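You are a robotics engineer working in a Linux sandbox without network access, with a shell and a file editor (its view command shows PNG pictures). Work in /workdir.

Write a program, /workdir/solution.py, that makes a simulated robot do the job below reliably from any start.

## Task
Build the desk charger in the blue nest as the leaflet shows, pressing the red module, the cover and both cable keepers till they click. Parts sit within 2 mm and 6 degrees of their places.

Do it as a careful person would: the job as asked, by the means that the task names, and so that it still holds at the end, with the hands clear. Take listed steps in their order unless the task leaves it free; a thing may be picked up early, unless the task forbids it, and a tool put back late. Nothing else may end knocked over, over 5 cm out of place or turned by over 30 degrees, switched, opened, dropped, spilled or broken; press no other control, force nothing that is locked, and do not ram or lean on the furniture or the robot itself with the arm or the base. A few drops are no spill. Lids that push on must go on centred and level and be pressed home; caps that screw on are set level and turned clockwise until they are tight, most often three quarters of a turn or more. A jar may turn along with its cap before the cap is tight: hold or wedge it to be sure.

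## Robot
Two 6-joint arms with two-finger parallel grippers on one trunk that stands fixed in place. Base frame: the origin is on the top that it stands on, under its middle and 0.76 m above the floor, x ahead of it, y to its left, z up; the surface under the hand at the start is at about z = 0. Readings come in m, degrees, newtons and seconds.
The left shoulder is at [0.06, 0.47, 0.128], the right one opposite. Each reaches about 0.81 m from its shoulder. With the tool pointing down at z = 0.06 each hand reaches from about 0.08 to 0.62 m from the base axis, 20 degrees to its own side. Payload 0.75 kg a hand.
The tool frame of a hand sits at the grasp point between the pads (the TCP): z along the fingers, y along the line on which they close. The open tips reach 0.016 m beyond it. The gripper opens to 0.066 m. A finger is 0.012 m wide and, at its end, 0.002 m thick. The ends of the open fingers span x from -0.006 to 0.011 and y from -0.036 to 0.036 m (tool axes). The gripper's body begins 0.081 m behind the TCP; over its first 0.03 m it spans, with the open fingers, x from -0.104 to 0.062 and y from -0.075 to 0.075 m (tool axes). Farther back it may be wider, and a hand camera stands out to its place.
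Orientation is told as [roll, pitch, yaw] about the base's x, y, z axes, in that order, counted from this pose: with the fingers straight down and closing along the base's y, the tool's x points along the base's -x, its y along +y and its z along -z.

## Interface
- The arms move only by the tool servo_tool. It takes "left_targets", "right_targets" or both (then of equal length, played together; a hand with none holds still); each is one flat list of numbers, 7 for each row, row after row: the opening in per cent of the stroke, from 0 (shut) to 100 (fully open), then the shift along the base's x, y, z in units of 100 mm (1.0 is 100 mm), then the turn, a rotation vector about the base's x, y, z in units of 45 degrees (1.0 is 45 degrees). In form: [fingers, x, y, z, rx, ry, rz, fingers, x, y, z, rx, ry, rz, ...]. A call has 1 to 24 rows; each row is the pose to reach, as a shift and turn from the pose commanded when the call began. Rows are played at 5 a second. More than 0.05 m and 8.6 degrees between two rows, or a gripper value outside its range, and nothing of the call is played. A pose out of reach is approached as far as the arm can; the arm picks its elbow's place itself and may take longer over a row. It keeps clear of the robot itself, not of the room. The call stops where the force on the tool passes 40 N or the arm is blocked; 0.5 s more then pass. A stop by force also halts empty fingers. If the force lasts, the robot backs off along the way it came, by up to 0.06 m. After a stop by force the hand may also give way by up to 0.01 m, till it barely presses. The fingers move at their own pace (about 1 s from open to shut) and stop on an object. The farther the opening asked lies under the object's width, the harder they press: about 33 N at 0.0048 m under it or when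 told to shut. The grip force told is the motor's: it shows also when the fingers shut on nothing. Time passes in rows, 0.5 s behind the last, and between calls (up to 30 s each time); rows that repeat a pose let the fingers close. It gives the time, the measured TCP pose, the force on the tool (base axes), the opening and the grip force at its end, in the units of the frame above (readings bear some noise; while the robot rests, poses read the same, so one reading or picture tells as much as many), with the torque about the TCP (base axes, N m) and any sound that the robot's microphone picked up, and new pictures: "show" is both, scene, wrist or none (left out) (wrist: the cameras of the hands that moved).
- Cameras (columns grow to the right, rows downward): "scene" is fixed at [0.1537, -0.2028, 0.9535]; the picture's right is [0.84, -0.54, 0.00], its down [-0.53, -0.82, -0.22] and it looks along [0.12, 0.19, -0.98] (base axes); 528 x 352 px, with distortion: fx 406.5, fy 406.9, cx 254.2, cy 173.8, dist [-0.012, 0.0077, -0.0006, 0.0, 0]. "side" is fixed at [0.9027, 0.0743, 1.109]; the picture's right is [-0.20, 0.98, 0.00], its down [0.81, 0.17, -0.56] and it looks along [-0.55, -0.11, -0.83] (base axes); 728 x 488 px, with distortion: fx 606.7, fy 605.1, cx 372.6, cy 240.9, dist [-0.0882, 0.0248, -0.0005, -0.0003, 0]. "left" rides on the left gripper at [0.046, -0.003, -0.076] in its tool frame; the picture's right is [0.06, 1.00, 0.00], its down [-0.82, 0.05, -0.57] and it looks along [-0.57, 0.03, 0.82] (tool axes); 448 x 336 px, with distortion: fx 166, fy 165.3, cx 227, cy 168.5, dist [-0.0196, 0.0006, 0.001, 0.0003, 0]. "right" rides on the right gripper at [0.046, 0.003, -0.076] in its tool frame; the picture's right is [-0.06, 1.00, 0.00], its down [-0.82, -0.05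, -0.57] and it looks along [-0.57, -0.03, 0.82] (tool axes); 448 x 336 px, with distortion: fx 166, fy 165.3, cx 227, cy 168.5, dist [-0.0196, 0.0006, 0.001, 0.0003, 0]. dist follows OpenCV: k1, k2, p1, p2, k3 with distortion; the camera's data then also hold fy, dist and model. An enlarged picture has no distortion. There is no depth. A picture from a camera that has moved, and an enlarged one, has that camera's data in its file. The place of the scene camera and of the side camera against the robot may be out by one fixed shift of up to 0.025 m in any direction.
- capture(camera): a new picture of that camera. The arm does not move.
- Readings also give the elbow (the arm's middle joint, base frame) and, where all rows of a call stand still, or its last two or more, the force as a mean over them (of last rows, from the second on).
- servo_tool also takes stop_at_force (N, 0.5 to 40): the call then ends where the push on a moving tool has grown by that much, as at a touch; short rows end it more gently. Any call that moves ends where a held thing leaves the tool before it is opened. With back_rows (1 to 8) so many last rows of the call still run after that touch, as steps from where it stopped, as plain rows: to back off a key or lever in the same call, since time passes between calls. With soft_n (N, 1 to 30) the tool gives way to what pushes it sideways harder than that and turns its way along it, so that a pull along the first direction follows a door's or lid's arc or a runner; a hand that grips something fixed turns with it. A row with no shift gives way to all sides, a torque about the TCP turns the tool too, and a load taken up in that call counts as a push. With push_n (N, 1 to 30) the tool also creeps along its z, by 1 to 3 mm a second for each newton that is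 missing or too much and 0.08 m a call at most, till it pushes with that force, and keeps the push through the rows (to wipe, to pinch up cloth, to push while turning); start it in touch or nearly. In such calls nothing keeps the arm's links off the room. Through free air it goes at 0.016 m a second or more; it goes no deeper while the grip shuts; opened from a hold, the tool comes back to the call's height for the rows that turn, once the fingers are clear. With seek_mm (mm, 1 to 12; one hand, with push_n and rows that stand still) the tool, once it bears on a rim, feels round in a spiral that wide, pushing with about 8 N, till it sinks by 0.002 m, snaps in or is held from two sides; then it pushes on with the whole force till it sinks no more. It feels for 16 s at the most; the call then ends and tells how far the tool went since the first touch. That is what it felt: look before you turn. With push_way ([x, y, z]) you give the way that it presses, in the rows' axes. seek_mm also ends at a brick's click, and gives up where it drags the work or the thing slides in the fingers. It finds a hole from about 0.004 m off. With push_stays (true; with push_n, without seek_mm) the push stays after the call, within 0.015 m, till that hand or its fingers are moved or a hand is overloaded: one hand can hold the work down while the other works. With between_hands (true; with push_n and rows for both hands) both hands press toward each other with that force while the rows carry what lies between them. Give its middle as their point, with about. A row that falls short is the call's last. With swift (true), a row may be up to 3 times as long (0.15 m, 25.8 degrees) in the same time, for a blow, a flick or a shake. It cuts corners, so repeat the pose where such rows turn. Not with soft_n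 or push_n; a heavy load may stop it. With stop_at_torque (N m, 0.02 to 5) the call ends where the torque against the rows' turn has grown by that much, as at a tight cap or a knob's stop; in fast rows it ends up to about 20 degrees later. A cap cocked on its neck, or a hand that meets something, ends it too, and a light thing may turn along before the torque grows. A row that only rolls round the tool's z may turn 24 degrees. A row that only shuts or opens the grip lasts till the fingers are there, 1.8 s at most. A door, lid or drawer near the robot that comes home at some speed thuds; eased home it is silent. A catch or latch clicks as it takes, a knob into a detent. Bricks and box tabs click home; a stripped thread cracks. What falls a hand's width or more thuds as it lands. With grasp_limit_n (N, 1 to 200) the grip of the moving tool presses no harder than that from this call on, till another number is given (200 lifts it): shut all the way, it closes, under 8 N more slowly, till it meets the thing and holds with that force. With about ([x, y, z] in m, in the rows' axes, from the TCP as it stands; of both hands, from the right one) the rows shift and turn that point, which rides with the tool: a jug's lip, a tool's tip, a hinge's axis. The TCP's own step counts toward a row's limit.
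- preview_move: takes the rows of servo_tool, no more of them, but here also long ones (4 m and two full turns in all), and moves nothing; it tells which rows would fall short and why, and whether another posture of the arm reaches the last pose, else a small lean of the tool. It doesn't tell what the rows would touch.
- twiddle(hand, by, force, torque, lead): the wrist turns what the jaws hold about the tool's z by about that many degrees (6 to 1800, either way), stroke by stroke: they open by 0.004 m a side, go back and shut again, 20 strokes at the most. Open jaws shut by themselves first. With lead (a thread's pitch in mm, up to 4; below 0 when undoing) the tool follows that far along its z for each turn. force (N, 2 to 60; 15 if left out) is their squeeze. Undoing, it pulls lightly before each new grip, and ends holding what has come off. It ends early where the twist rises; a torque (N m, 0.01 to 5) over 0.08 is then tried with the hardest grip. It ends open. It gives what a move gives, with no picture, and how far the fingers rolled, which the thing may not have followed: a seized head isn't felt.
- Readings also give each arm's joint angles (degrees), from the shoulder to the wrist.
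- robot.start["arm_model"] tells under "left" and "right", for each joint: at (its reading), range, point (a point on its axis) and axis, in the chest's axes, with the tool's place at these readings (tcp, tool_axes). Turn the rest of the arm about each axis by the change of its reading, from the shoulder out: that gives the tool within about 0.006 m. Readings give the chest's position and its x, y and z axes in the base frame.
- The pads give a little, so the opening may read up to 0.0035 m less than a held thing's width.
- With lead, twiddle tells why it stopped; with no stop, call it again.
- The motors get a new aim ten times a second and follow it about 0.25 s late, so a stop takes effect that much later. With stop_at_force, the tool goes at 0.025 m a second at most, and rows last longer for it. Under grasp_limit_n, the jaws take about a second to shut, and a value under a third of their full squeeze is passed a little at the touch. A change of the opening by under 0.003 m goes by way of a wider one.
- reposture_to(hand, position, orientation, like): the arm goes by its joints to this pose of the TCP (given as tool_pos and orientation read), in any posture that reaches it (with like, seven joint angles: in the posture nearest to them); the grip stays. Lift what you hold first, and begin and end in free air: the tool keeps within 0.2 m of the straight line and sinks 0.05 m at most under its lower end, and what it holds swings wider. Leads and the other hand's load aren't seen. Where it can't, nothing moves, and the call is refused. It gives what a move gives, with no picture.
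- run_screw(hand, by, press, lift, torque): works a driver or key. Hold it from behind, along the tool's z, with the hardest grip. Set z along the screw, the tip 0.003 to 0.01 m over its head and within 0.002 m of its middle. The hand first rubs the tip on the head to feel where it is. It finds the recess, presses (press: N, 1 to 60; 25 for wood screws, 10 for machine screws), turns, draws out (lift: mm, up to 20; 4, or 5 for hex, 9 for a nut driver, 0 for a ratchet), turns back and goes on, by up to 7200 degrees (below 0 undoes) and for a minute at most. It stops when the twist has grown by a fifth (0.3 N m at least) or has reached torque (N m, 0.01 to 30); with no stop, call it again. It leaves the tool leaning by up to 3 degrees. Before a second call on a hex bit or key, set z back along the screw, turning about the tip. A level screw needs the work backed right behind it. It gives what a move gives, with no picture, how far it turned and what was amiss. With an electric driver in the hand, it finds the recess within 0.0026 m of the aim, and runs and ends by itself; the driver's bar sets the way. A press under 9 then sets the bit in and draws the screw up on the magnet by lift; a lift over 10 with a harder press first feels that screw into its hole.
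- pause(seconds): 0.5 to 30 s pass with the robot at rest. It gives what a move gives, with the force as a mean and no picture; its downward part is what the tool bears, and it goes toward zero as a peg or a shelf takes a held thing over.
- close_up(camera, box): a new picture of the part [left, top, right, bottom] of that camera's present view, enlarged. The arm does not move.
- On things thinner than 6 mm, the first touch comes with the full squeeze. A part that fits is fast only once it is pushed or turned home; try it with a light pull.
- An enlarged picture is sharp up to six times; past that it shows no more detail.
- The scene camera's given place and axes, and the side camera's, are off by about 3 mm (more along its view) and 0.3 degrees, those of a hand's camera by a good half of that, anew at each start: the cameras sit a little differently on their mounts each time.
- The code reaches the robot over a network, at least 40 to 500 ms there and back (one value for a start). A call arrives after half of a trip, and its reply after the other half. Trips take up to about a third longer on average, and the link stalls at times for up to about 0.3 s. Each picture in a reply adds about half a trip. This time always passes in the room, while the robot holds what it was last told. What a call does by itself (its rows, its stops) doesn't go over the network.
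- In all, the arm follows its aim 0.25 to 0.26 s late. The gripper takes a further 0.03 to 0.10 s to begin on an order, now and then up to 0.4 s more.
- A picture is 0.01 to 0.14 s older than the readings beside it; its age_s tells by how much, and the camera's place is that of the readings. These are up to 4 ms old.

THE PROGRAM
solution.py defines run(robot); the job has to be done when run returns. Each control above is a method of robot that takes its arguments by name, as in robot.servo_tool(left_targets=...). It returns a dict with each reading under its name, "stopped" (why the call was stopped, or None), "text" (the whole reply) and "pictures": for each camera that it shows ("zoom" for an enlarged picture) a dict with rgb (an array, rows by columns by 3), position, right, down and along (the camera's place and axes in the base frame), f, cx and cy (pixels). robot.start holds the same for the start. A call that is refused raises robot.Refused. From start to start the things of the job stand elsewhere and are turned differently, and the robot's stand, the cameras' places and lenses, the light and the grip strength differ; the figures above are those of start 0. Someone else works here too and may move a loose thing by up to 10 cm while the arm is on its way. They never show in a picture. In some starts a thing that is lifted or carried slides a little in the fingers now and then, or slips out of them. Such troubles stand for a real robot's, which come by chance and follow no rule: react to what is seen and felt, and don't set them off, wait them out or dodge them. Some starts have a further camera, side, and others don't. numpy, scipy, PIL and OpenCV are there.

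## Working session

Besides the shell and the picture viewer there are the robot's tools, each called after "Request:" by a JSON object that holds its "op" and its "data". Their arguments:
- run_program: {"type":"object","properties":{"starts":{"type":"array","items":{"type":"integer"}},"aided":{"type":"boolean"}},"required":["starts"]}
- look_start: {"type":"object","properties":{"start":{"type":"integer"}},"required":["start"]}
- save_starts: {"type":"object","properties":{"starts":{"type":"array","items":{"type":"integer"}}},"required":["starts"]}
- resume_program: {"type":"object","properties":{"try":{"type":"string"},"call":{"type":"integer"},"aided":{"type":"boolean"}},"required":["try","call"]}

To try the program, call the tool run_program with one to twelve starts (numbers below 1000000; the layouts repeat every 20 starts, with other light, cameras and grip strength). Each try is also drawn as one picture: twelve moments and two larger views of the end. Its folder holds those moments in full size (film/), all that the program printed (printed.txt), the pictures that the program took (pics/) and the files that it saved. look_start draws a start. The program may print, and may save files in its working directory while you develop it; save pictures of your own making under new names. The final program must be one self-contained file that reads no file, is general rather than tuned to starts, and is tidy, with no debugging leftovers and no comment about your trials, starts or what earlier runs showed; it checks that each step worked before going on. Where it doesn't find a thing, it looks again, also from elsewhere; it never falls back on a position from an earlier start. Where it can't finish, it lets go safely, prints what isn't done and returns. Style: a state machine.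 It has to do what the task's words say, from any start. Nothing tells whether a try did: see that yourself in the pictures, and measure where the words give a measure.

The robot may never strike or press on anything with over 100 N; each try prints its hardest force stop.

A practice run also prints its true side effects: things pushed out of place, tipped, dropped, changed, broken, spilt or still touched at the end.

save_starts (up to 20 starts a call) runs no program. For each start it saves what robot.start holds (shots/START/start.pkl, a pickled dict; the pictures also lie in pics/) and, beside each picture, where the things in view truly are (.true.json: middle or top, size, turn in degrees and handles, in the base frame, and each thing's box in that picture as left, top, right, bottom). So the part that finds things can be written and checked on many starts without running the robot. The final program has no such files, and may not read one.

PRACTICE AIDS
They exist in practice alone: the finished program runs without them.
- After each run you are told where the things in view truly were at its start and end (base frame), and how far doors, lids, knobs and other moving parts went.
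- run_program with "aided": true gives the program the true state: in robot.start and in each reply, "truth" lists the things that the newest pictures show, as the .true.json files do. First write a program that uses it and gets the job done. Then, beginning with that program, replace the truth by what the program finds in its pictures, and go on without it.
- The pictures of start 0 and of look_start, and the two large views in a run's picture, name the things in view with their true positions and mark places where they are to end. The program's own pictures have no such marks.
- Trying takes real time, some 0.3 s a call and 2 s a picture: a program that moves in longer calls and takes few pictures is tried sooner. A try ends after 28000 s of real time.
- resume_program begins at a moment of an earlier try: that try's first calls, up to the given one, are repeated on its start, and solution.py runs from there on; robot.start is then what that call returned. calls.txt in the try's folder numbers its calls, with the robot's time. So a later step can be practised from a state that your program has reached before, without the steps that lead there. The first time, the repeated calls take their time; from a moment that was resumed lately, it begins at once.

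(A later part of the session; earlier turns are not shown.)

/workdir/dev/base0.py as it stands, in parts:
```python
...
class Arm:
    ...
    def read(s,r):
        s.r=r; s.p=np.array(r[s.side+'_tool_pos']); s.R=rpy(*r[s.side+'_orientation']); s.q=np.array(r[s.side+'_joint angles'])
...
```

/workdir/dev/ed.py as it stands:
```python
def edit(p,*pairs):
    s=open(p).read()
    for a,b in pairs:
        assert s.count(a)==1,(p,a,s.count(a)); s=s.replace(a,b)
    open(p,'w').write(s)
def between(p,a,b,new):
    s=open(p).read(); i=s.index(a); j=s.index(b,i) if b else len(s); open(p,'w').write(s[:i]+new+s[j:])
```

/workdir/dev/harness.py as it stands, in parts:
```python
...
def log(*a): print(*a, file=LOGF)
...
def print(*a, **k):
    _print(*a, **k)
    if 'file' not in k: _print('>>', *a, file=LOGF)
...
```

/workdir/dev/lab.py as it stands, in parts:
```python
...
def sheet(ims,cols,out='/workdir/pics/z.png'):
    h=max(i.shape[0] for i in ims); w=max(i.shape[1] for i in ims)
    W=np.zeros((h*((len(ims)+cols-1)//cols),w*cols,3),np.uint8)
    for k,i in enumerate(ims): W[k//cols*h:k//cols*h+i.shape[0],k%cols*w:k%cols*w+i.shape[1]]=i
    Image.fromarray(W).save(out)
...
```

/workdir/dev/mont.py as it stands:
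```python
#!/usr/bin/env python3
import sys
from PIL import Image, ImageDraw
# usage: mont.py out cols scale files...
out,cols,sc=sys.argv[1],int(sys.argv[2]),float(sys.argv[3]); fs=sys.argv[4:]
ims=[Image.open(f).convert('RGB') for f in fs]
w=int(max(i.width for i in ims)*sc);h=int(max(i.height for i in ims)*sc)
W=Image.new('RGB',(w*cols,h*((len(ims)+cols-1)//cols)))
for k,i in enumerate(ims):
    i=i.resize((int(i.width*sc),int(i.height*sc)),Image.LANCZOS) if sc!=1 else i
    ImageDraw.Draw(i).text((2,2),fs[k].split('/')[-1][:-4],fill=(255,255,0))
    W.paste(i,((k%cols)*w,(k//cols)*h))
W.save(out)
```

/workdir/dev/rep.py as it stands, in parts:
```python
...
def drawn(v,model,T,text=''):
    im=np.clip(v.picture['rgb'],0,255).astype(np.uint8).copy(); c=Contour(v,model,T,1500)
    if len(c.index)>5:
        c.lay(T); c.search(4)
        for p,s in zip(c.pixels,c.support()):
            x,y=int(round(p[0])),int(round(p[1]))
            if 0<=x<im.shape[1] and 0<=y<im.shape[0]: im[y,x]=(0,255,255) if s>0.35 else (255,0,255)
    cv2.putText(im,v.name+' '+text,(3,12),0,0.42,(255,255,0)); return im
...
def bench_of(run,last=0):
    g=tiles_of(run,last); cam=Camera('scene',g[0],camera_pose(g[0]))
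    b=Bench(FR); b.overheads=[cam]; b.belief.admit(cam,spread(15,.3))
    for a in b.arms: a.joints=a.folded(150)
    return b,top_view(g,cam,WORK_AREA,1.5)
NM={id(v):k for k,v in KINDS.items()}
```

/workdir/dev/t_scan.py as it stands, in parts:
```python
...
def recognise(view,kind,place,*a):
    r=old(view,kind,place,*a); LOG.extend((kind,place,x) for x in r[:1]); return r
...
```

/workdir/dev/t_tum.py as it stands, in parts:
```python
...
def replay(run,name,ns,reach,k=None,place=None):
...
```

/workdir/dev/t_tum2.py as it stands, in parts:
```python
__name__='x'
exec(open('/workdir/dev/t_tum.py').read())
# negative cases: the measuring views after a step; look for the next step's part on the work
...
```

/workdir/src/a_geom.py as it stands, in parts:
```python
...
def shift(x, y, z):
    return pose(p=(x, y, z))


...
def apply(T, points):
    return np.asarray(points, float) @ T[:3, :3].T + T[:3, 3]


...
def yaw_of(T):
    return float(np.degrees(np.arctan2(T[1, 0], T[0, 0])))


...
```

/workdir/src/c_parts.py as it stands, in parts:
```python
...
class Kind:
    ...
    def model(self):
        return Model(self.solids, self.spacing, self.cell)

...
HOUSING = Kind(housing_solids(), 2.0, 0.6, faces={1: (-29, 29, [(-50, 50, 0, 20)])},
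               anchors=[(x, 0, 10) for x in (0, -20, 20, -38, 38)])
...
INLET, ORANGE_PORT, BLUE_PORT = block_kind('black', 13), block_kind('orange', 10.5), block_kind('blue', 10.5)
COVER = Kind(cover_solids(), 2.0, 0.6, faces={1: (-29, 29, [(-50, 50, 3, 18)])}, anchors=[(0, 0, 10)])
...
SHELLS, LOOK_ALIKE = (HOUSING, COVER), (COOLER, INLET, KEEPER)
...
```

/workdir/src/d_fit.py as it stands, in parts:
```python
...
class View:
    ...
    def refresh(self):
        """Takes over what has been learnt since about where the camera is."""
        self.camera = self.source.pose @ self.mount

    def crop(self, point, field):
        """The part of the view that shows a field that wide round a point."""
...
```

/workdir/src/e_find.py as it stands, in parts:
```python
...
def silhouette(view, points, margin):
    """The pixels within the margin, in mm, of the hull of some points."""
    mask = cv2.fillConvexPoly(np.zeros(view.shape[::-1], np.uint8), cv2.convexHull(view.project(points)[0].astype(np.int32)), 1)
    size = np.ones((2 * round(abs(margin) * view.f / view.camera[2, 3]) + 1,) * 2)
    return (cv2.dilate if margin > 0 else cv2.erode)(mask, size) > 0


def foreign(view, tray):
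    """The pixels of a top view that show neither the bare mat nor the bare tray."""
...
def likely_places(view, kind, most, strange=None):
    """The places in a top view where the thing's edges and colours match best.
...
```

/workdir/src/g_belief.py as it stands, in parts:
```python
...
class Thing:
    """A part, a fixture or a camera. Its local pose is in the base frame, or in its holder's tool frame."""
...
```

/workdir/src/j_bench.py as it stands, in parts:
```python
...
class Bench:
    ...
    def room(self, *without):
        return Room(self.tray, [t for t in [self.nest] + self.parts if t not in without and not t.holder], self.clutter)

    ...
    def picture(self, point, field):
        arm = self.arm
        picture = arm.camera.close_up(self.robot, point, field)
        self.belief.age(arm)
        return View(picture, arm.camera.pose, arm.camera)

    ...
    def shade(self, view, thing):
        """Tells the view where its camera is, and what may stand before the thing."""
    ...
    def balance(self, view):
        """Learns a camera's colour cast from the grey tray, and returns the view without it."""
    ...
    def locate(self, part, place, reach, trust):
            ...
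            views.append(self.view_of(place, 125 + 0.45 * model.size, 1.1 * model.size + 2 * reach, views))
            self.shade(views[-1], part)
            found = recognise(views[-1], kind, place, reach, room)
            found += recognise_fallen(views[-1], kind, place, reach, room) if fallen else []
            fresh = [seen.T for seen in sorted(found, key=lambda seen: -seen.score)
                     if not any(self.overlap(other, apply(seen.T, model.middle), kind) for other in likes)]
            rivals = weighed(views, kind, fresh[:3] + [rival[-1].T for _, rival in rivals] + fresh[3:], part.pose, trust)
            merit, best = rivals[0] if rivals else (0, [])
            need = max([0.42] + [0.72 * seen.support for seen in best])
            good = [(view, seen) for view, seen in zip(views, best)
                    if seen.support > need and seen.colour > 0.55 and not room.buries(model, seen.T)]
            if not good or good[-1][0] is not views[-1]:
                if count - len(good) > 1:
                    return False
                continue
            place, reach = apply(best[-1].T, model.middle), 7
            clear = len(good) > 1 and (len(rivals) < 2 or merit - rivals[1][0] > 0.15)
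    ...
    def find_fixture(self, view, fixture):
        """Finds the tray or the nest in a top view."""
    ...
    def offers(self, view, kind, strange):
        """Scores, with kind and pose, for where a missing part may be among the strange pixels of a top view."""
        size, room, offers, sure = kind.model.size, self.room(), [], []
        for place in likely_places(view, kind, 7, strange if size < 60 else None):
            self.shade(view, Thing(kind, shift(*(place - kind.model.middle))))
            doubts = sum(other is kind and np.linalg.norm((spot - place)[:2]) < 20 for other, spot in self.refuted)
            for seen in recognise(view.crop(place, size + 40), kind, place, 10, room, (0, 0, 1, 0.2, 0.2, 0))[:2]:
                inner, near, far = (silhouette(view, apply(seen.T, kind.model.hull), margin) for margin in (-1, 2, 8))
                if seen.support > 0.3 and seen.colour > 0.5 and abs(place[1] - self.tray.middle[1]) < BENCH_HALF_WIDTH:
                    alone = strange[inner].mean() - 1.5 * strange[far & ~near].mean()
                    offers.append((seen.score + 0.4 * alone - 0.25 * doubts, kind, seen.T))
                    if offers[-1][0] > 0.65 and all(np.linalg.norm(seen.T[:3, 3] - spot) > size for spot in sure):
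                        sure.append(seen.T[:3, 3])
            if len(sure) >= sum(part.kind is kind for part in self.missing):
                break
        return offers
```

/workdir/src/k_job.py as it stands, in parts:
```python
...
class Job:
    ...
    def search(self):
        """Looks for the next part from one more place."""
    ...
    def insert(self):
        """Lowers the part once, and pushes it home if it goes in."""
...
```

```bash
cd /workdir; python dev/mont.py /tmp/m.png 3 1 runs/032_start325/v/06{09,12,14,16}*.png runs/032_start325/v/0619o.png runs/032_start325/v/0038o.png 2>&1 | tail -1; ls runs/032_start325/v/06[01]*.png; sed -n 1,32p runs/032_start325/log.txt | sed -E 's/ +/ /g' | cut -c1-130
```

```text
FileNotFoundError: [Errno 2] No such file or directory: 'runs/032_start325/v/0612*.png'
runs/032_start325/v/0603.png
runs/032_start325/v/0603o.png
runs/032_start325/v/0605.png
runs/032_start325/v/0605o.png
runs/032_start325/v/0607.png
runs/032_start325/v/0607o.png
runs/032_start325/v/0609.png
runs/032_start325/v/0611.png
runs/032_start325/v/0614.png
runs/032_start325/v/0616.png
runs/032_start325/v/0616o.png
runs/032_start325/v/0619.png
runs/032_start325/v/0619o.png
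 anchor 1 left [-0.5 1. 0. 0.2 0.2 -0. ]
 mv 3 l free to [-113.3 369.4 202. ] miss [-0.09 -0.6 2. ] F [-0.8 -2.2 2.8] w 66.4
 anchor 4 right [-0.5 -0.5 0.1 -0.2 0.1 0. ]
 mv 6 r free to [-113.6 -368.4 200.1] miss [-0.39 1.6 0.1 ] F [-2.4 2.4 2. ] w 66.2
STATE 6 lower housing survey t=14 real=21
 mv 19 r free to [188.2 -82.7 175.7] miss [-0.06 0.28 -1.26] F [-0.6 -3.9 -2.1] w 66.2
 nest [ 186. -109.84 10.5 ] moved [ 4.07 -17.05 0. 0. -0. -1.02]
 track 0021 FM OK sup [0.78] inn [-2.15 -4.19 -1.76 -0.27 -0.03 -0.36] z 3.2
 track 0021 FP OK sup [0.81] inn [ 0.15 -0.58 -0.64 0.11 0.01 0.3 ] z 2.3
 mv 22 r free to [ 185.17 -123.13 102.9 ] miss [0.04 1.08 1.03] F [0.8 4.5 1.7] w 66.2
 track 0023 NEST OK sup [0.85] inn [-1.54 0.89 1.31 0.64 0.15 0.09] z 1.9
 mv 24 r free to [201.58 -94.95 100.62] miss [-0.3 -1.43 -0.76] F [-1.9 -2.8 -3. ] w 66.2
 track 0025 NEST OK sup [0.8] inn [-0.74 -0.26 0.45 0.21 0.68 -0.12] z 1.6
 mv 27 r free to [ 163.57 -104.62 102.01] miss [-0.77 1.9 0.64] F [0.4 6.1 1.3] w 66.2
 track 0028 NEST OK sup [0.74] inn [ 0.88 -0.2 0.52 0.38 -0.24 0.11] z 1.9
 mv 29 r free to [ 364.78 -147.16 185.75] miss [ 0.5 -0.05 -1.03] F [2.6 2.1 0.6] w 66.2
 enter HOUSING [442. -19. 21.] yaw -16 tilt 2
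 enter BOARD [ 449. -250. 24.] yaw -91 tilt 2
 enter COVER [ 483. -395. 8.] yaw 74 tilt 9
 enter COOLER [ 380. -155. 17.] yaw 156 tilt 89
 enter KEEPER [ 261. -377. 8.] yaw 106 tilt 12
 enter KEEPER [530. 103. 8.] yaw 162 tilt 2
 enter INLET [410. 87. 10.] yaw 29 tilt 1
 enter BLUE_PORT [ 258. -267. 10.] yaw 136 tilt 8
 enter GUIDE [215. 44. 16.] yaw -2 tilt 1
 enter MODULE [265. -78. 2.] yaw -132 tilt 91
 enter ORANGE_PORT [ 516. -161. 11.] yaw 145 tilt 179
STATE 30 lower housing find t=41 real=150
 mv 31 r free to [408.24 -49.42 110.89] miss [-2.9 -0.72 -1.41] F [-6.6 -8.5 -2.4] w 66.2
 mv 34 r free to [447.31 -51.15 116.63] miss [-0.52 0.41 -0.06] F [1.2 1.3 0.2] w 66.2
 adopt 0035 HOUSING [442.54 -18.52 22.39] yaw -16.0 tilt 0.5 sup [0.72 0.73] z [21.73 22.51]
 misfit [ 179.89 -204.8 -3.54 -0.22 0.48 -83.53]
```

View /workdir/runs/032_start325/v/0018p.jpg

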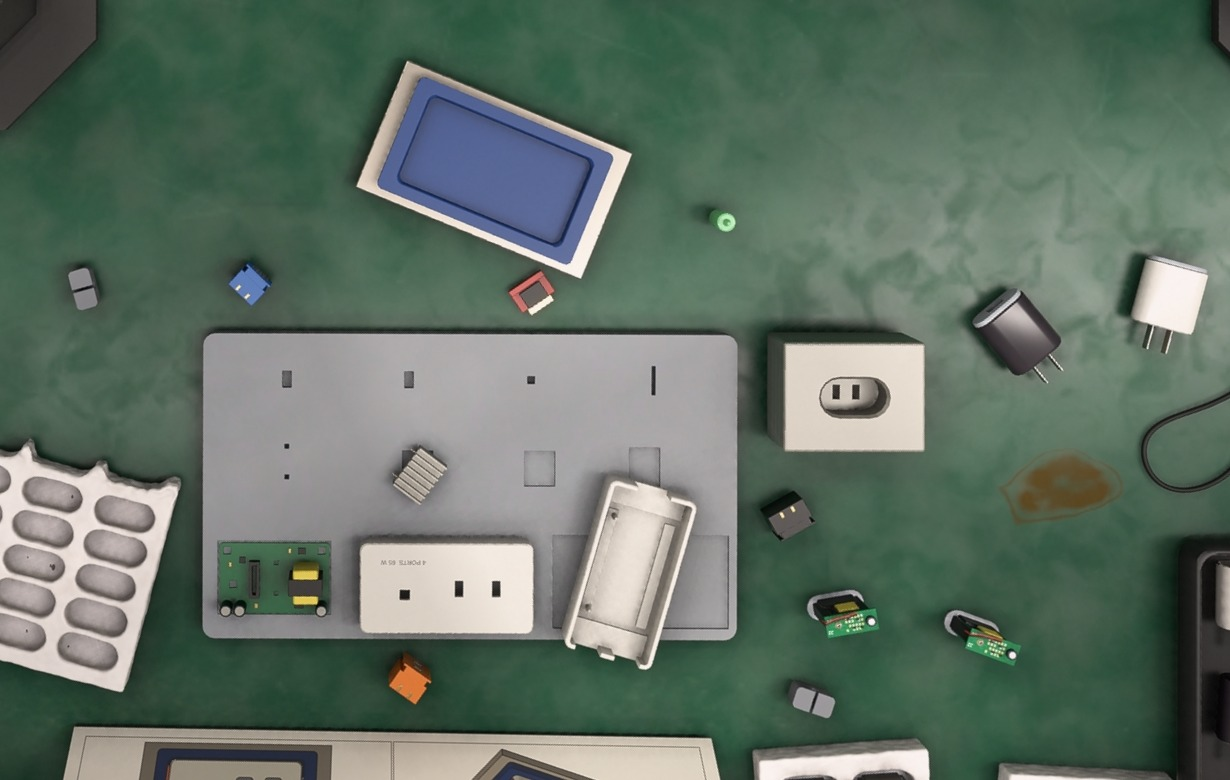

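```bash
cd /workdir; export OMP_NUM_THREADS=1 OPENBLAS_NUM_THREADS=1; cat dev/t_scan.py; cat > /tmp/t.py <<'E'
exec(open('/workdir/dev/rep.py').read())
b,v=bench_of(sys.argv[1],18)
print((v.picture['rgb'].sum(2)==0).mean())
b.find_fixture(v,b.tray); v=b.balance(v); b.find_fixture(v,b.nest); v.refresh()
print(b.tray.middle,b.nest.middle)
strange=foreign(v,b.tray)
for K in (COVER,HOUSING):
  for place in likely_places(v,K,7):
    b.shade(v, Thing(K, shift(*(place - K.model.middle))))
    print(NM[id(K)],place)
    for s in recognise(v.crop(place,K.model.size+40),K,place,10,b.room(),(0,0,1,.2,.2,0))[:2]:
        inner, near, far = (silhouette(v, apply(s.T, K.model.hull), margin) for margin in (-1, 2, 8))
        print('    ',apply(s.T,K.model.middle),'yaw %.0f sup %.2f col %.2f sc %.2f in %.2f out %.2f'%(yaw_of(s.T),s.support,s.colour,s.score,strange[inner].mean(),strange[far&~near].mean()))
E
python /tmp/t.py 032_start325
```

```text
exec(open('/workdir/dev/t_pano.py').read())
old=recognise; LOG=[]
def recognise(view,kind,place,*a):
    r=old(view,kind,place,*a); LOG.extend((kind,place,x) for x in r[:1]); return r
ALL=[]
for s in map(int,sys.argv[1:]):
    b,v,e=bench_for(s); t0=time.time(); LOG.clear()
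    b.find_fixture(v,b.tray); v=b.balance(v); b.find_fixture(v,b.nest); b.scan(v); out=[]
    off=b.nest.middle-np.array(e['truth']['assembly nest'][0]['centre'])*1000; off[2]=0
    for p in b.parts:
        k=p.kind; t=min(e['truth'][NM[k]],key=lambda t:np.linalg.norm(np.array(t['centre'])*1000-p.middle+off))
        d=np.linalg.norm(np.array(t['centre'])*1000-p.middle+off); per=360/len(k.twins)
        dy=(yaw_of(p.pose)-t['yaw']+180*(k is INLET)+per/2)%per-per/2; dt=tilt_of(p.pose)-t['tilt']
        if d>4.5 or abs(dt)>12 or (t['tilt']<45 and abs(dy)>12): out.append('%s d%.0f y%.0f t%.0f/%.0f'%(NM[k][:9],d,dy,tilt_of(p.pose),t['tilt']))
    for k,pl,r in LOG:
        if k is not TRAY: ALL.append((NM[k],min(np.linalg.norm((np.array(t['centre'])*1000-pl+off)[:2]) for t in e['truth'][NM[k]])<14,r.score,r.support,r.colour))
    print(s,'%.0fs n%d'%(time.time()-t0,len(LOG)),'MISSING' if b.missing else '',[NM[p.kind] for p in b.missing] or '','; '.join(out),flush=True)
pickle.dump(ALL,open('/tmp/all%s.pkl'%sys.argv[1],'wb'))
0.0
[ 390.24 -108.71    6.  ] [181.93 -92.79  10.5 ]
COVER [ 455.2  -124.26   10.5 ]
     [ 454.8  -124.93   21.85] yaw -90 sup 0.72 col 0.97 sc 0.39 in 0.14 out 0.28
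     [ 454.7  -125.14   22.2 ] yaw 89 sup 0.64 col 0.98 sc 0.34 in 0.14 out 0.28
COVER [445.01  -2.45  10.5 ]
     [441.02  -5.86  21.41] yaw 166 sup 0.53 col 1.00 sc 0.27 in 0.51 out 0.12
     [437.85  -5.66  24.08] yaw 161 sup 0.53 col 1.00 sc 0.27 in 0.52 out 0.08
COVER [ 433.26 -340.88   10.5 ]
     [ 434.77 -341.87    9.01] yaw 164 sup 0.42 col 0.97 sc 0.15 in 1.00 out 0.53
     [ 436.83 -342.39    9.47] yaw -16 sup 0.41 col 0.98 sc 0.14 in 1.00 out 0.54
COVER [ 484.04 -383.2    10.5 ]
     [ 482.39 -382.53    8.33] yaw 74 sup 0.52 col 0.99 sc 0.23 in 1.00 out 0.40
     [ 482.45 -382.54    8.15] yaw -106 sup 0.49 col 0.99 sc 0.20 in 1.00 out 0.40
COVER [313.03 129.5   10.5 ]
     [309.16 128.6    8.67] yaw -179 sup 0.26 col 0.83 sc -0.09 in 0.75 out 0.25
     [309.22 128.63   8.77] yaw 1 sup 0.24 col 0.82 sc -0.11 in 0.76 out 0.25
COVER [ 318.16 -225.79   10.5 ]
     [ 317.02 -226.61   22.57] yaw 89 sup 0.35 col 1.00 sc 0.09 in 0.02 out 0.09
     [ 317.25 -226.05   20.96] yaw -90 sup 0.33 col 1.00 sc 0.07 in 0.02 out 0.09
COVER [ 456.91 -191.95   10.5 ]
     [ 454.13 -189.12   22.64] yaw 89 sup 0.39 col 0.68 sc -0.06 in 0.30 out 0.23
     [ 451.02 -169.18   36.2 ] yaw 98 sup 0.27 col 0.79 sc -0.10 in 0.29 out 0.21
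HOUSING [445.29  -5.44  11.  ]
     [442.26  -6.23  21.48] yaw -16 sup 0.70 col 1.00 sc 0.65 in 0.53 out 0.08
     [442.24  -6.15  21.44] yaw 164 sup 0.61 col 0.99 sc 0.51 in 0.53 out 0.07
HOUSING [ 482.65 -381.36   11.  ]
     [ 480.37 -382.07    9.96] yaw 74 sup 0.31 col 0.99 sc 0.05 in 1.00 out 0.40
     [ 480.48 -381.9     9.92] yaw -105 sup 0.30 col 0.98 sc 0.04 in 1.00 out 0.40
HOUSING [ 406.44 -359.34   11.  ]
     [ 409.48 -363.08   10.05] yaw -106 sup 0.26 col 0.99 sc -0.02 in 1.00 out 0.52
     [ 408.83 -362.86   10.45] yaw 76 sup 0.23 col 0.99 sc -0.06 in 1.00 out 0.50
HOUSING [ 453.79 -125.64   11.  ]
     [ 454.92 -124.44   22.34] yaw 90 sup 0.35 col 0.99 sc 0.11 in 0.14 out 0.30
     [ 454.94 -124.53   22.21] yaw -90 sup 0.34 col 0.98 sc 0.10 in 0.14 out 0.30
HOUSING [ 582.52 -266.18   11.  ]
     [ 583.89 -255.75    9.67] yaw -91 sup 0.49 col 0.62 sc 0.01 in 1.00 out 0.44
     [ 583.5  -266.97   10.14] yaw 89 sup 0.49 col 0.58 sc -0.02 in 1.00 out 0.43
HOUSING [313.22 129.98  11.  ]
     [319.74 138.21   9.56] yaw 89 sup 0.13 col 0.72 sc -0.37 in 0.85 out 0.43
     [308.13 121.27  10.16] yaw -179 sup 0.10 col 0.76 sc -0.39 in 0.68 out 0.27
HOUSING [279.33 377.03  11.  ]
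     [287.95 386.02   9.79] yaw 165 sup 0.13 col 0.97 sc -0.13 in 0.24 out 0.36
     [274.6  378.94  10.28] yaw 83 sup 0.14 col 0.88 sc -0.20 in 0.68 out 0.01
```

```bash
cd /workdir; python - <<'E'
import glob,re,numpy as np,collections
S=collections.defaultdict(list)
for f in sorted(glob.glob('runs/02[6-9]*/log.txt')+glob.glob('runs/03*/log.txt')):
    for l in open(f):
        if l.startswith('   adopt'):
            w=l.split(); sup=[float(x) for x in re.search(r'sup \[(.*?)\]',l).group(1).split()]
            S[w[2]].append((max(sup),min(sup),f[5:17],w[1]))
for k,v in S.items():
    v.sort(); print(k,len(v),'median %.2f'%np.median([x[0] for x in v]),[(a,b,c[:3]+c[9:],d) for a,b,c,d in v[:5]])
E
```

```text
HOUSING 94 median 0.76 [(0.69, 0.66, '028237', '0034'), (0.69, 0.68, '026145', '0035'), (0.7, 0.69, '027208', '0034'), (0.7, 0.69, '032325', '0059'), (0.71, 0.71, '031308', '0072')]
INLET 87 median 0.73 [(0.57, 0.56, '026141', '0068'), (0.62, 0.59, '028225', '0309'), (0.62, 0.62, '032303', '0378'), (0.63, 0.52, '032329', '0422'), (0.63, 0.6, '032303', '0314')]
ORANGE_PORT 89 median 0.79 [(0.71, 0.68, '029243', '0303'), (0.71, 0.69, '030276', '0297'), (0.71, 0.71, '028222', '0282'), (0.72, 0.64, '027207', '0354'), (0.72, 0.69, '026149', '0139')]
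BLUE_PORT 126 median 0.78 [(0.68, 0.62, '029240', '0355'), (0.69, 0.66, '032315', '0350'), (0.7, 0.62, '027200', '0401'), (0.7, 0.63, '031300', '0620'), (0.7, 0.64, '031300', '0523')]
COVER 83 median 0.78 [(0.46, 0.43, '032325', '0616'), (0.46, 0.43, '032325', '0652'), (0.65, 0.63, '026145', '0260'), (0.66, 0.64, '026149', '0204'), (0.68, 0.64, '030224', '0396')]
KEEPER 182 median 0.81 [(0.51, 0.46, '026153', '0442'), (0.55, 0.42, '026153', '0477'), (0.56, 0.46, '026141', '0311'), (0.61, 0.6, '031308', '0549'), (0.64, 0.55, '029246', '0395')]
BOARD 83 median 0.65 [(0.55, 0.53, '032334', '0086'), (0.56, 0.54, '030231', '0091'), (0.56, 0.55, '032329', '0085'), (0.57, 0.55, '028231', '0094'), (0.57, 0.56, '027214', '0088')]
GUIDE 104 median 0.75 [(0.54, 0.43, '027204', '0424'), (0.55, 0.51, '032325', '0188'), (0.56, 0.51, '030273', '0153'), (0.57, 0.54, '032333', '0114'), (0.58, 0.56, '027213', '0135')]
COOLER 138 median 0.83 [(0.69, 0.63, '027214', '0182'), (0.7, 0.68, '027200', '0202'), (0.72, 0.68, '029245', '0654'), (0.72, 0.71, '031300', '0226'), (0.72, 0.71, '032303', '0184')]
MODULE 150 median 0.71 [(0.54, 0.52, '029254', '0255'), (0.55, 0.53, '032334', '0215'), (0.56, 0.48, '028237', '0315'), (0.58, 0.57, '032336', '0364'), (0.62, 0.62, '031304', '0195')]
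```

```bash
cd /workdir; sed -n 33,70p runs/032_start325/log.txt | sed -E 's/ +/ /g' | cut -c1-130; sed -n 421,470p runs/032_start325/log.txt | sed -E 's/ +/ /g' | grep -v STATE | cut -c1-130;  python dev/mont.py /tmp/m.png 3 1 runs/032_start325/v/0035o.png runs/032_start325/v/0038o.png runs/032_start325/v/0616o.png runs/032_start325/v/034[2-9]o.png runs/032_start325/v/035?o.png runs/032_start325/v/036[0-5]o.png
```

```text
STATE 35 lower housing choose t=71 real=196
 plan 1.13 right w 58 final lean 15/15 tip [0.39 0. 8.55] goal [ 184.54 -106.48 15.94]
STATE 35 lower housing pick t=71 real=201
 mv 37 r free to [440.95 -18.57 74.3 ] miss [-0.83 -0.65 5.14] F [-13.6 -19.3 -2. ] w 66.2
 track 0038 HOUSING NO sup [0.12 0.26] inn [-3.56 -7.16 0.65 -0.41 -0.5 1.63] z 4.0
>> lower housing: it is no longer where it was seen
STATE 38 lower housing recover t=80 real=217
 mv 39 r cont to [439.81 -18.96 105.69] miss [-1.15 -0.4 1.38] F [ -9.6 -13.7 -2.7] w 66.2
STATE 39 lower housing review t=83 real=221
 mv 41 r free to [-112.38 -371.85 201.45] miss [-0.79 -0.19 1.88] F [ 2.7 -0.3 1.3] w 66.2
 track top TRAY OK sup [0.66] inn [-0.21 -0.07 2.04 0.4 0.02 0.08] z 1.6
 nest [ 185.07 -105.34 10.44] moved [ 0.57 1.14 -0. 0. -0. 0.1 ]
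 lose HOUSING [444. -18. 22.]
 enter HOUSING [386. -12. 21.] yaw -14 tilt 1
 mv 54 r free to [191.87 -95.3 175.15] miss [ 0.31 0.34 -1.75] F [-3.5 -8.4 -4.7] w 66.2
 nest [ 185.03 -105.31 10.46] moved [-0.03 0.04 0.02 -0. -0. -0. ]
STATE 55 lower housing inspect t=98 real=255
STATE 55 lower housing find t=98 real=255
 mv 56 r free to [380.46 -39.45 117.52] miss [-1.93 -2.98 -1.17] F [ -8. -10. -3.1] w 66.2
 mv 58 r free to [353.33 -10.39 116.73] miss [-0.68 1.84 -1.38] F [4.1 9.8 2.1] w 66.2
 adopt 0059 HOUSING [385.55 -11.29 23.11] yaw -14.2 tilt 0.5 sup [0.7 0.69] z [22.52 23.33]
 misfit [ 163.2 -149.7 -2.85 0.42 -0.29 -81.84]
STATE 59 lower housing choose t=106 real=269
 plan 0.27 right w 58 final lean 0/0 tip [-0. 0. 8.5] goal [ 185.03 -105.3 15.96]
STATE 59 lower housing pick t=106 real=271
 mv 61 r free to [383.28 -10.91 68.03] miss [ 0.63 0.04 -1.59] F [ 9.5 12.7 1.4] w 66.2
 track 0062 HOUSING OK sup [0.7 0.7] inn [-0.44 -0.26 0.57 -0.41 -0.19 -0.05] z 1.4
 mv 63 r free to [383.83 -11.13 52.76] miss [ 1.36 -0.2 -0.98] F [1.9 2.3 0.1] w 66.2
 mv 64 r free to [383.04 -10.31 36.36] miss [ 0.55 0.54 -1.39] F [ 4.9 7.1 -0.5] w 66.2
 mv 65 r free to [383.15 -11.31 36.57] miss [ 0.65 -0.46 -1.18] F [ 1.3 -0.1 -1.7] w 66.2
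 mv 66 r free to [382.95 -11.11 34.26] miss [ 0.46 -0.26 -3.49] F [10.7 15.4 0.5] w 66.2
 mv 67 r free to [382.85 -10.61 36.65] miss [ 0.35 0.24 -1.1 ] F [10.7 14.3 0.4] w 66.2
 mv 69 r cont to [382.83 -11.63 48.66] miss [ 0.19 -0.71 -0.1 ] F [ 6.7 10.1 0.1] w 56.9
 mv 70 r free to [383.11 -11.46 69.87] miss [ 0.28 0.17 -0.79] F [ 9.1 12.2 0.5] w 56.9
 track 0071 HOUSING OK sup [0.63 0.63] inn [ 0.11 0. -0.25 -0.42 -0.13 -0.01] z 0.6
STATE 71 lower housing carry t=130 real=312
 mv 72 r free to [ 187.12 -104.11 86.93] miss [ 1.13 -1.36 -0.78] F [ 1.7 5.6 -0.7] w 56.9
STATE 72 lower housing align t=134 real=321
 track 0340 MODULE OK sup [0.52 0.52] inn [ 0.56 0.17 1.74 -1.72 -2.04 1.09] z 0.9
 track 0340 HOUSING OK sup [0.52 0.52] inn [ 0.11 0.04 -0.27 -0.33 -0.02 0.05] z 0.8
 track 0340 BOARD OK sup [0.59] inn [ 0.03 0.11 -0.18 -0.03 0.2 0.07] z 0.9
 track 0340 NEST OK sup [0.92] inn [-0.3 -0.37 -0.37 0.15 -0.28 0.15] z 2.3
 mv 341 l free to [ 188.29 -105.21 59.33] miss [ 1.48 1.07 -3.86] F [-1.2 1.1 -2.8] w 24.8
 track 0342 MODULE OK sup [0.49 0.51] inn [ 0.58 0.59 2.69 -1.06 -0.86 0.42] z 1.8
 track 0342 HOUSING OK sup [0.72 0.72] inn [ 0.19 0.54 -0.69 -0.23 0.17 -0.04] z 2.8
 track 0342 BOARD OK sup [0.63] inn [ 0.17 0.34 0.25 0.24 0.12 -0.02] z 1.9
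 track 0342 NEST OK sup [0.92] inn [-0.1 -0.1 -0.21 0.22 -0.31 0.06] z 2.0
 mv 343 l cont to [ 187.39 -105.77 59.73] miss [ 0.59 0.47 -1.72] F [-0.7 1.4 -0.8] w 24.8
 mv 344 l free to [ 186.74 -106.36 60.52] miss [-0.05 -0.11 -0.93] F [-1.3 3.8 1.1] w 24.8
 mv 345 l cont to [ 187.71 -107.95 59.32] miss [ 0.94 -1.71 3.86] F [-2. 3.3 0.1] w 24.8
 misfit [-1.33 -1.7 4.95 -0.34 0.32 0.32]
 mv 346 l cont to [ 187.19 -105.17 58.8 ] miss [ 0.93 0.13 -2.65] F [ 2.2 -3.7 -1.9] w 24.8
 mv 347 l free to [ 186.86 -105.09 59.32] miss [ 0.6 0.22 -2.13] F [-1.6 4.4 -0.8] w 24.8
 mv 348 l cont to [ 186.93 -106.54 57.8 ] miss [ 0.69 -1.23 2.35] F [ 2.5 -5.3 1.1] w 24.8
 misfit [-0.34 -0.28 3.45 0.1 0.38 0.22]
 mv 349 l cont to [ 185.83 -104.61 60.14] miss [-0.3 0.37 -1.31] F [-0.7 2.3 -1.3] w 24.8
 mv 350 l cont to [ 186.73 -105.94 57.78] miss [ 0.61 -0.97 2.33] F [0. 0.7 0.9] w 24.8
 misfit [0.14 0.13 3.43 0.17 0.36 0.35]
 track 0351 MODULE OK sup [0.5 0.5] inn [-0.13 1.11 3.14 -0.57 0.24 -0.03] z 2.8
 track 0351 HOUSING OK sup [0.73 0.73] inn [-0.26 0.08 0.06 -0.45 0.24 -0.06] z 1.6
 track 0351 NEST OK sup [0.91] inn [-0.36 -0.45 -0.06 -0.02 -0.14 0.12] z 3.0
 track 0351 BOARD OK sup [0.6] inn [0.09 0.4 0.35 0.13 0.16 0.18] z 1.4
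 misfit [0.09 0.13 3.71 0.61 0.57 0.06]
 mv 352 l cont to [ 185.9 -104.92 58.41] miss [-0.5 -0.39 -2.69] F [-1.6 3. -1.2] w 24.8
 mv 353 l free to [ 186.97 -105.61 59.34] miss [ 0.57 -1.07 -1.76] F [ 0.7 -1.5 -1.1] w 24.8
 mv 354 l cont to [ 187.84 -106.63 58.87] miss [ 1.46 -2.09 3.78] F [ 0.9 -3.2 0.9] w 24.8
 misfit [-0.34 -1.51 4.93 -0.33 0.57 0.27]
 mv 355 l cont to [ 185.97 -103.94 60.45] miss [-0.19 0.29 -0.65] F [ 1.3 -4.3 -1.7] w 24.8
 mv 356 l cont to [ 187.06 -105.32 59.23] miss [ 0.92 -1.09 4.13] F [-3.1 7.3 0.3] w 24.8
 misfit [ 0.67 -0.27 5.21 -0.45 0.28 0.03]
 mv 357 l cont to [ 185.65 -103.61 59.78] miss [ 0.53 1.07 -1.32] F [-1.3 0. -2.7] w 24.8
 mv 358 l free to [ 185.59 -104.99 61.83] miss [ 0.46 -0.32 0.73] F [-0.1 -0.8 -0.3] w 24.8
 mv 359 l cont to [ 185.95 -105.74 57.72] miss [ 0.84 -1.06 2.62] F [0.4 0.6 1.1] w 24.8
 misfit [-0.09 0.67 3.66 -0.08 0.12 0.18]
 track 0360 MODULE OK sup [0.51 0.52] inn [ 0.64 0.35 1.97 0.36 1.92 -0.76] z 3.3
 track 0360 HOUSING OK sup [0.71 0.71] inn [-0.68 0.16 -0.09 -0.35 0.28 -0.04] z 2.1
 track 0360 NEST OK sup [0.91] inn [-0.1 -0.4 -0.2 -0.07 -0.23 0.13] z 2.5
 track 0360 BOARD OK sup [0.62] inn [-0.24 -0.05 0.25 0.1 0.04 0.17] z 1.1
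 misfit [ 0.26 -0.42 3.96 -1.03 0.35 0.41]
 mv 361 l cont to [ 186.23 -104.74 67.65] miss [ 0.27 0.85 -2.05] F [ 2.9 -4.9 -2.8] w 24.8
```

View /tmp/m.png

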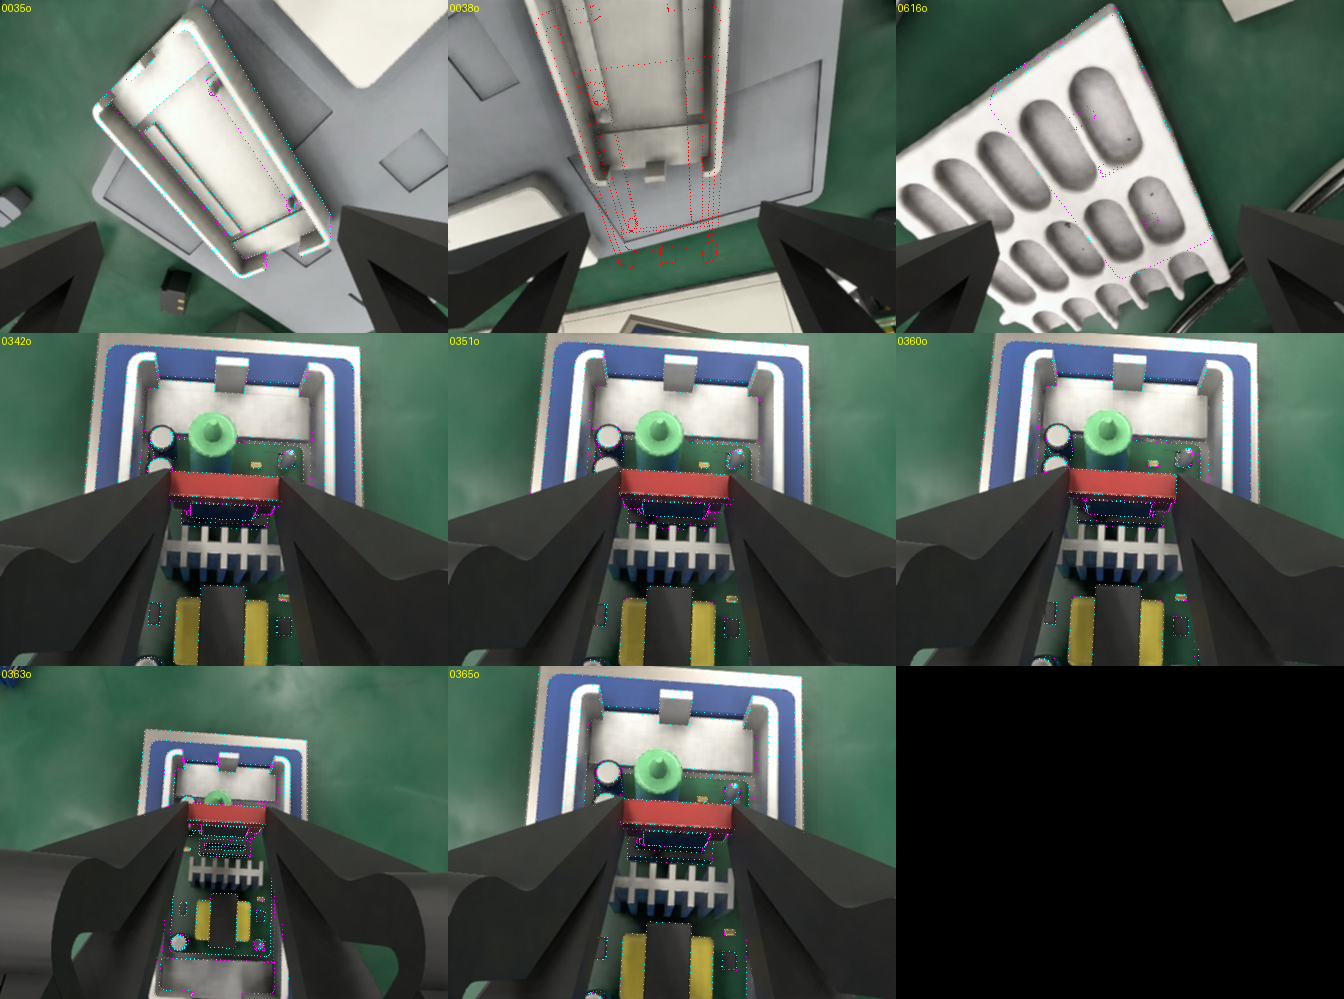

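```bash
cd /workdir; export OMP_NUM_THREADS=1 OPENBLAS_NUM_THREADS=1; sed -n 674,708p runs/032_start325/log.txt | grep "SOUND\|misfit\|bear"; python - <<'E'
import sys; sys.path.insert(0,'dev')
from ed import *
edit('src/j_bench.py',
('''alone = strange[inner].mean() - 1.5''','''alone = (strange[inner].mean() if size < 60 else 0.5) - 1.5'''),
('''need = max([0.42] + [''','''need = max([0.54 if kind in SHELLS else 0.42] + ['''))
E
ls runs/032_start306/v/028[0-6].png; cat > /tmp/t.py <<'E'
__name__='x'
exec(open('/workdir/dev/t_tum.py').read())
ims=[]
for ns in ((281,),(281,284),(281,284,286)):
    v,T,room,g=replay('032_start306','INLET',ns,65); ims.append(drawn(v,INLET.model,T))
sheet(ims,3,'/tmp/m.png')
E
python /tmp/t.py
```

```text
   misfit [-0.16  0.1   0.44  0.04 -0.11  0.05]
   SOUND 488 {'heard': 'snap'}
   bear 3 [ 185.14 -110.59   60.41] F [-0.9  2.5  8.8]
   SOUND 489 {'heard': 'pop'}
   misfit [ 0.   -0.32  0.91 -0.12  0.74  0.73]
runs/032_start306/v/0281.png
runs/032_start306/v/0284.png
runs/032_start306/v/0286.png
start306:281 INLE [137. 118.  18.] y178 t84  | +0 s0.49 m0.09 d0.02 g0 7s
start306:284 INLE [175.  81.  34.] y123 t92  | +0 s0.49 m0.09 d0.02 g0 | +0 s0.44,0.42 m0.07 d0.00 g1 10s
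start306:286 INLE [167.  85.  37.] y-150 t95  | +0 s0.49 m0.09 d0.02 g0 | +0 s0.44,0.42 m0.07 d0.00 g1 | +0 s0.13,0.28,0.31 m-0.60 d0.09 g0 12s
```

View /tmp/m.png

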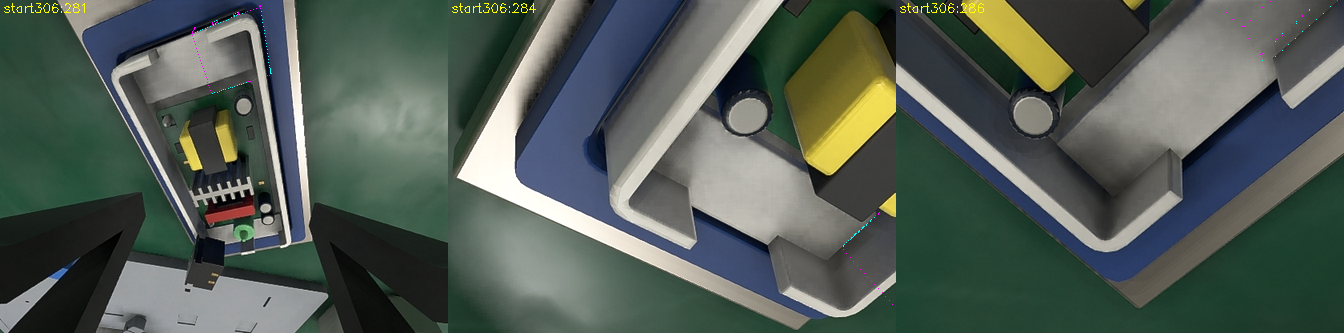

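```bash
cd /workdir; cat runs/0[23]*/log.txt | grep SOUND | awk '{$2="";print}' | sort | uniq -c; for f in $(grep -l "pop" runs/0[123]*/log.txt); do echo == $f; grep -B7 -A4 "'pop" $f | sed -E 's/ +/ /g' | grep -v track | cut -c1-120; done | head -150
```

```text
      1 SOUND  {'heard': 'pop'}
    280 SOUND  {'heard': 'snap'}
      1 SOUND  {'heard': 'thud'}
== runs/032_start325/log.txt
 mv 484 l cont to [ 184.6 -108.96 66.07] miss [ 0.02 0.99 -1.11] F [-0.3 1.6 -2. ] w 24.8
 mv 485 l free to [ 184.46 -109.28 66.5 ] miss [-0.12 0.67 -0.68] F [-0.7 1.8 -1. ] w 24.8
 mv 486 l cont to [ 184.4 -110.11 60.64] miss [-0.16 -0.15 -0.55] F [-2.9 7.3 -0.8] w 24.8
 misfit [-0.16 0.1 0.44 0.04 -0.11 0.05]
 mv 487 l cont to [ 185.07 -110.9 60.53] miss [ 0.51 -0.94 1.35] F [ 0.8 -1.4 0.6] w 24.8
 SOUND 488 {'heard': 'snap'}
 bear 3 [ 185.14 -110.59 60.41] F [-0.9 2.5 8.8]
 SOUND 489 {'heard': 'pop'}
 mv 489 l cont to [ 185.13 -110.69 60.54] miss [-0. -0.1 0.1] F [-1. 1.6 -0.4] w 24.8
 mv 491 l cont to [ 185.88 -109.53 69.24] miss [-0.14 1.31 -3.24] F [ 0.8 -1.2 -1.3] w 30.8
 mv 492 l free to [ 185.48 -108.19 81.1 ] miss [-0.4 1.34 -4.14] F [-1.3 2.1 -1.5] w 30.8
STATE 492 red module check t=891 real=1993
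```

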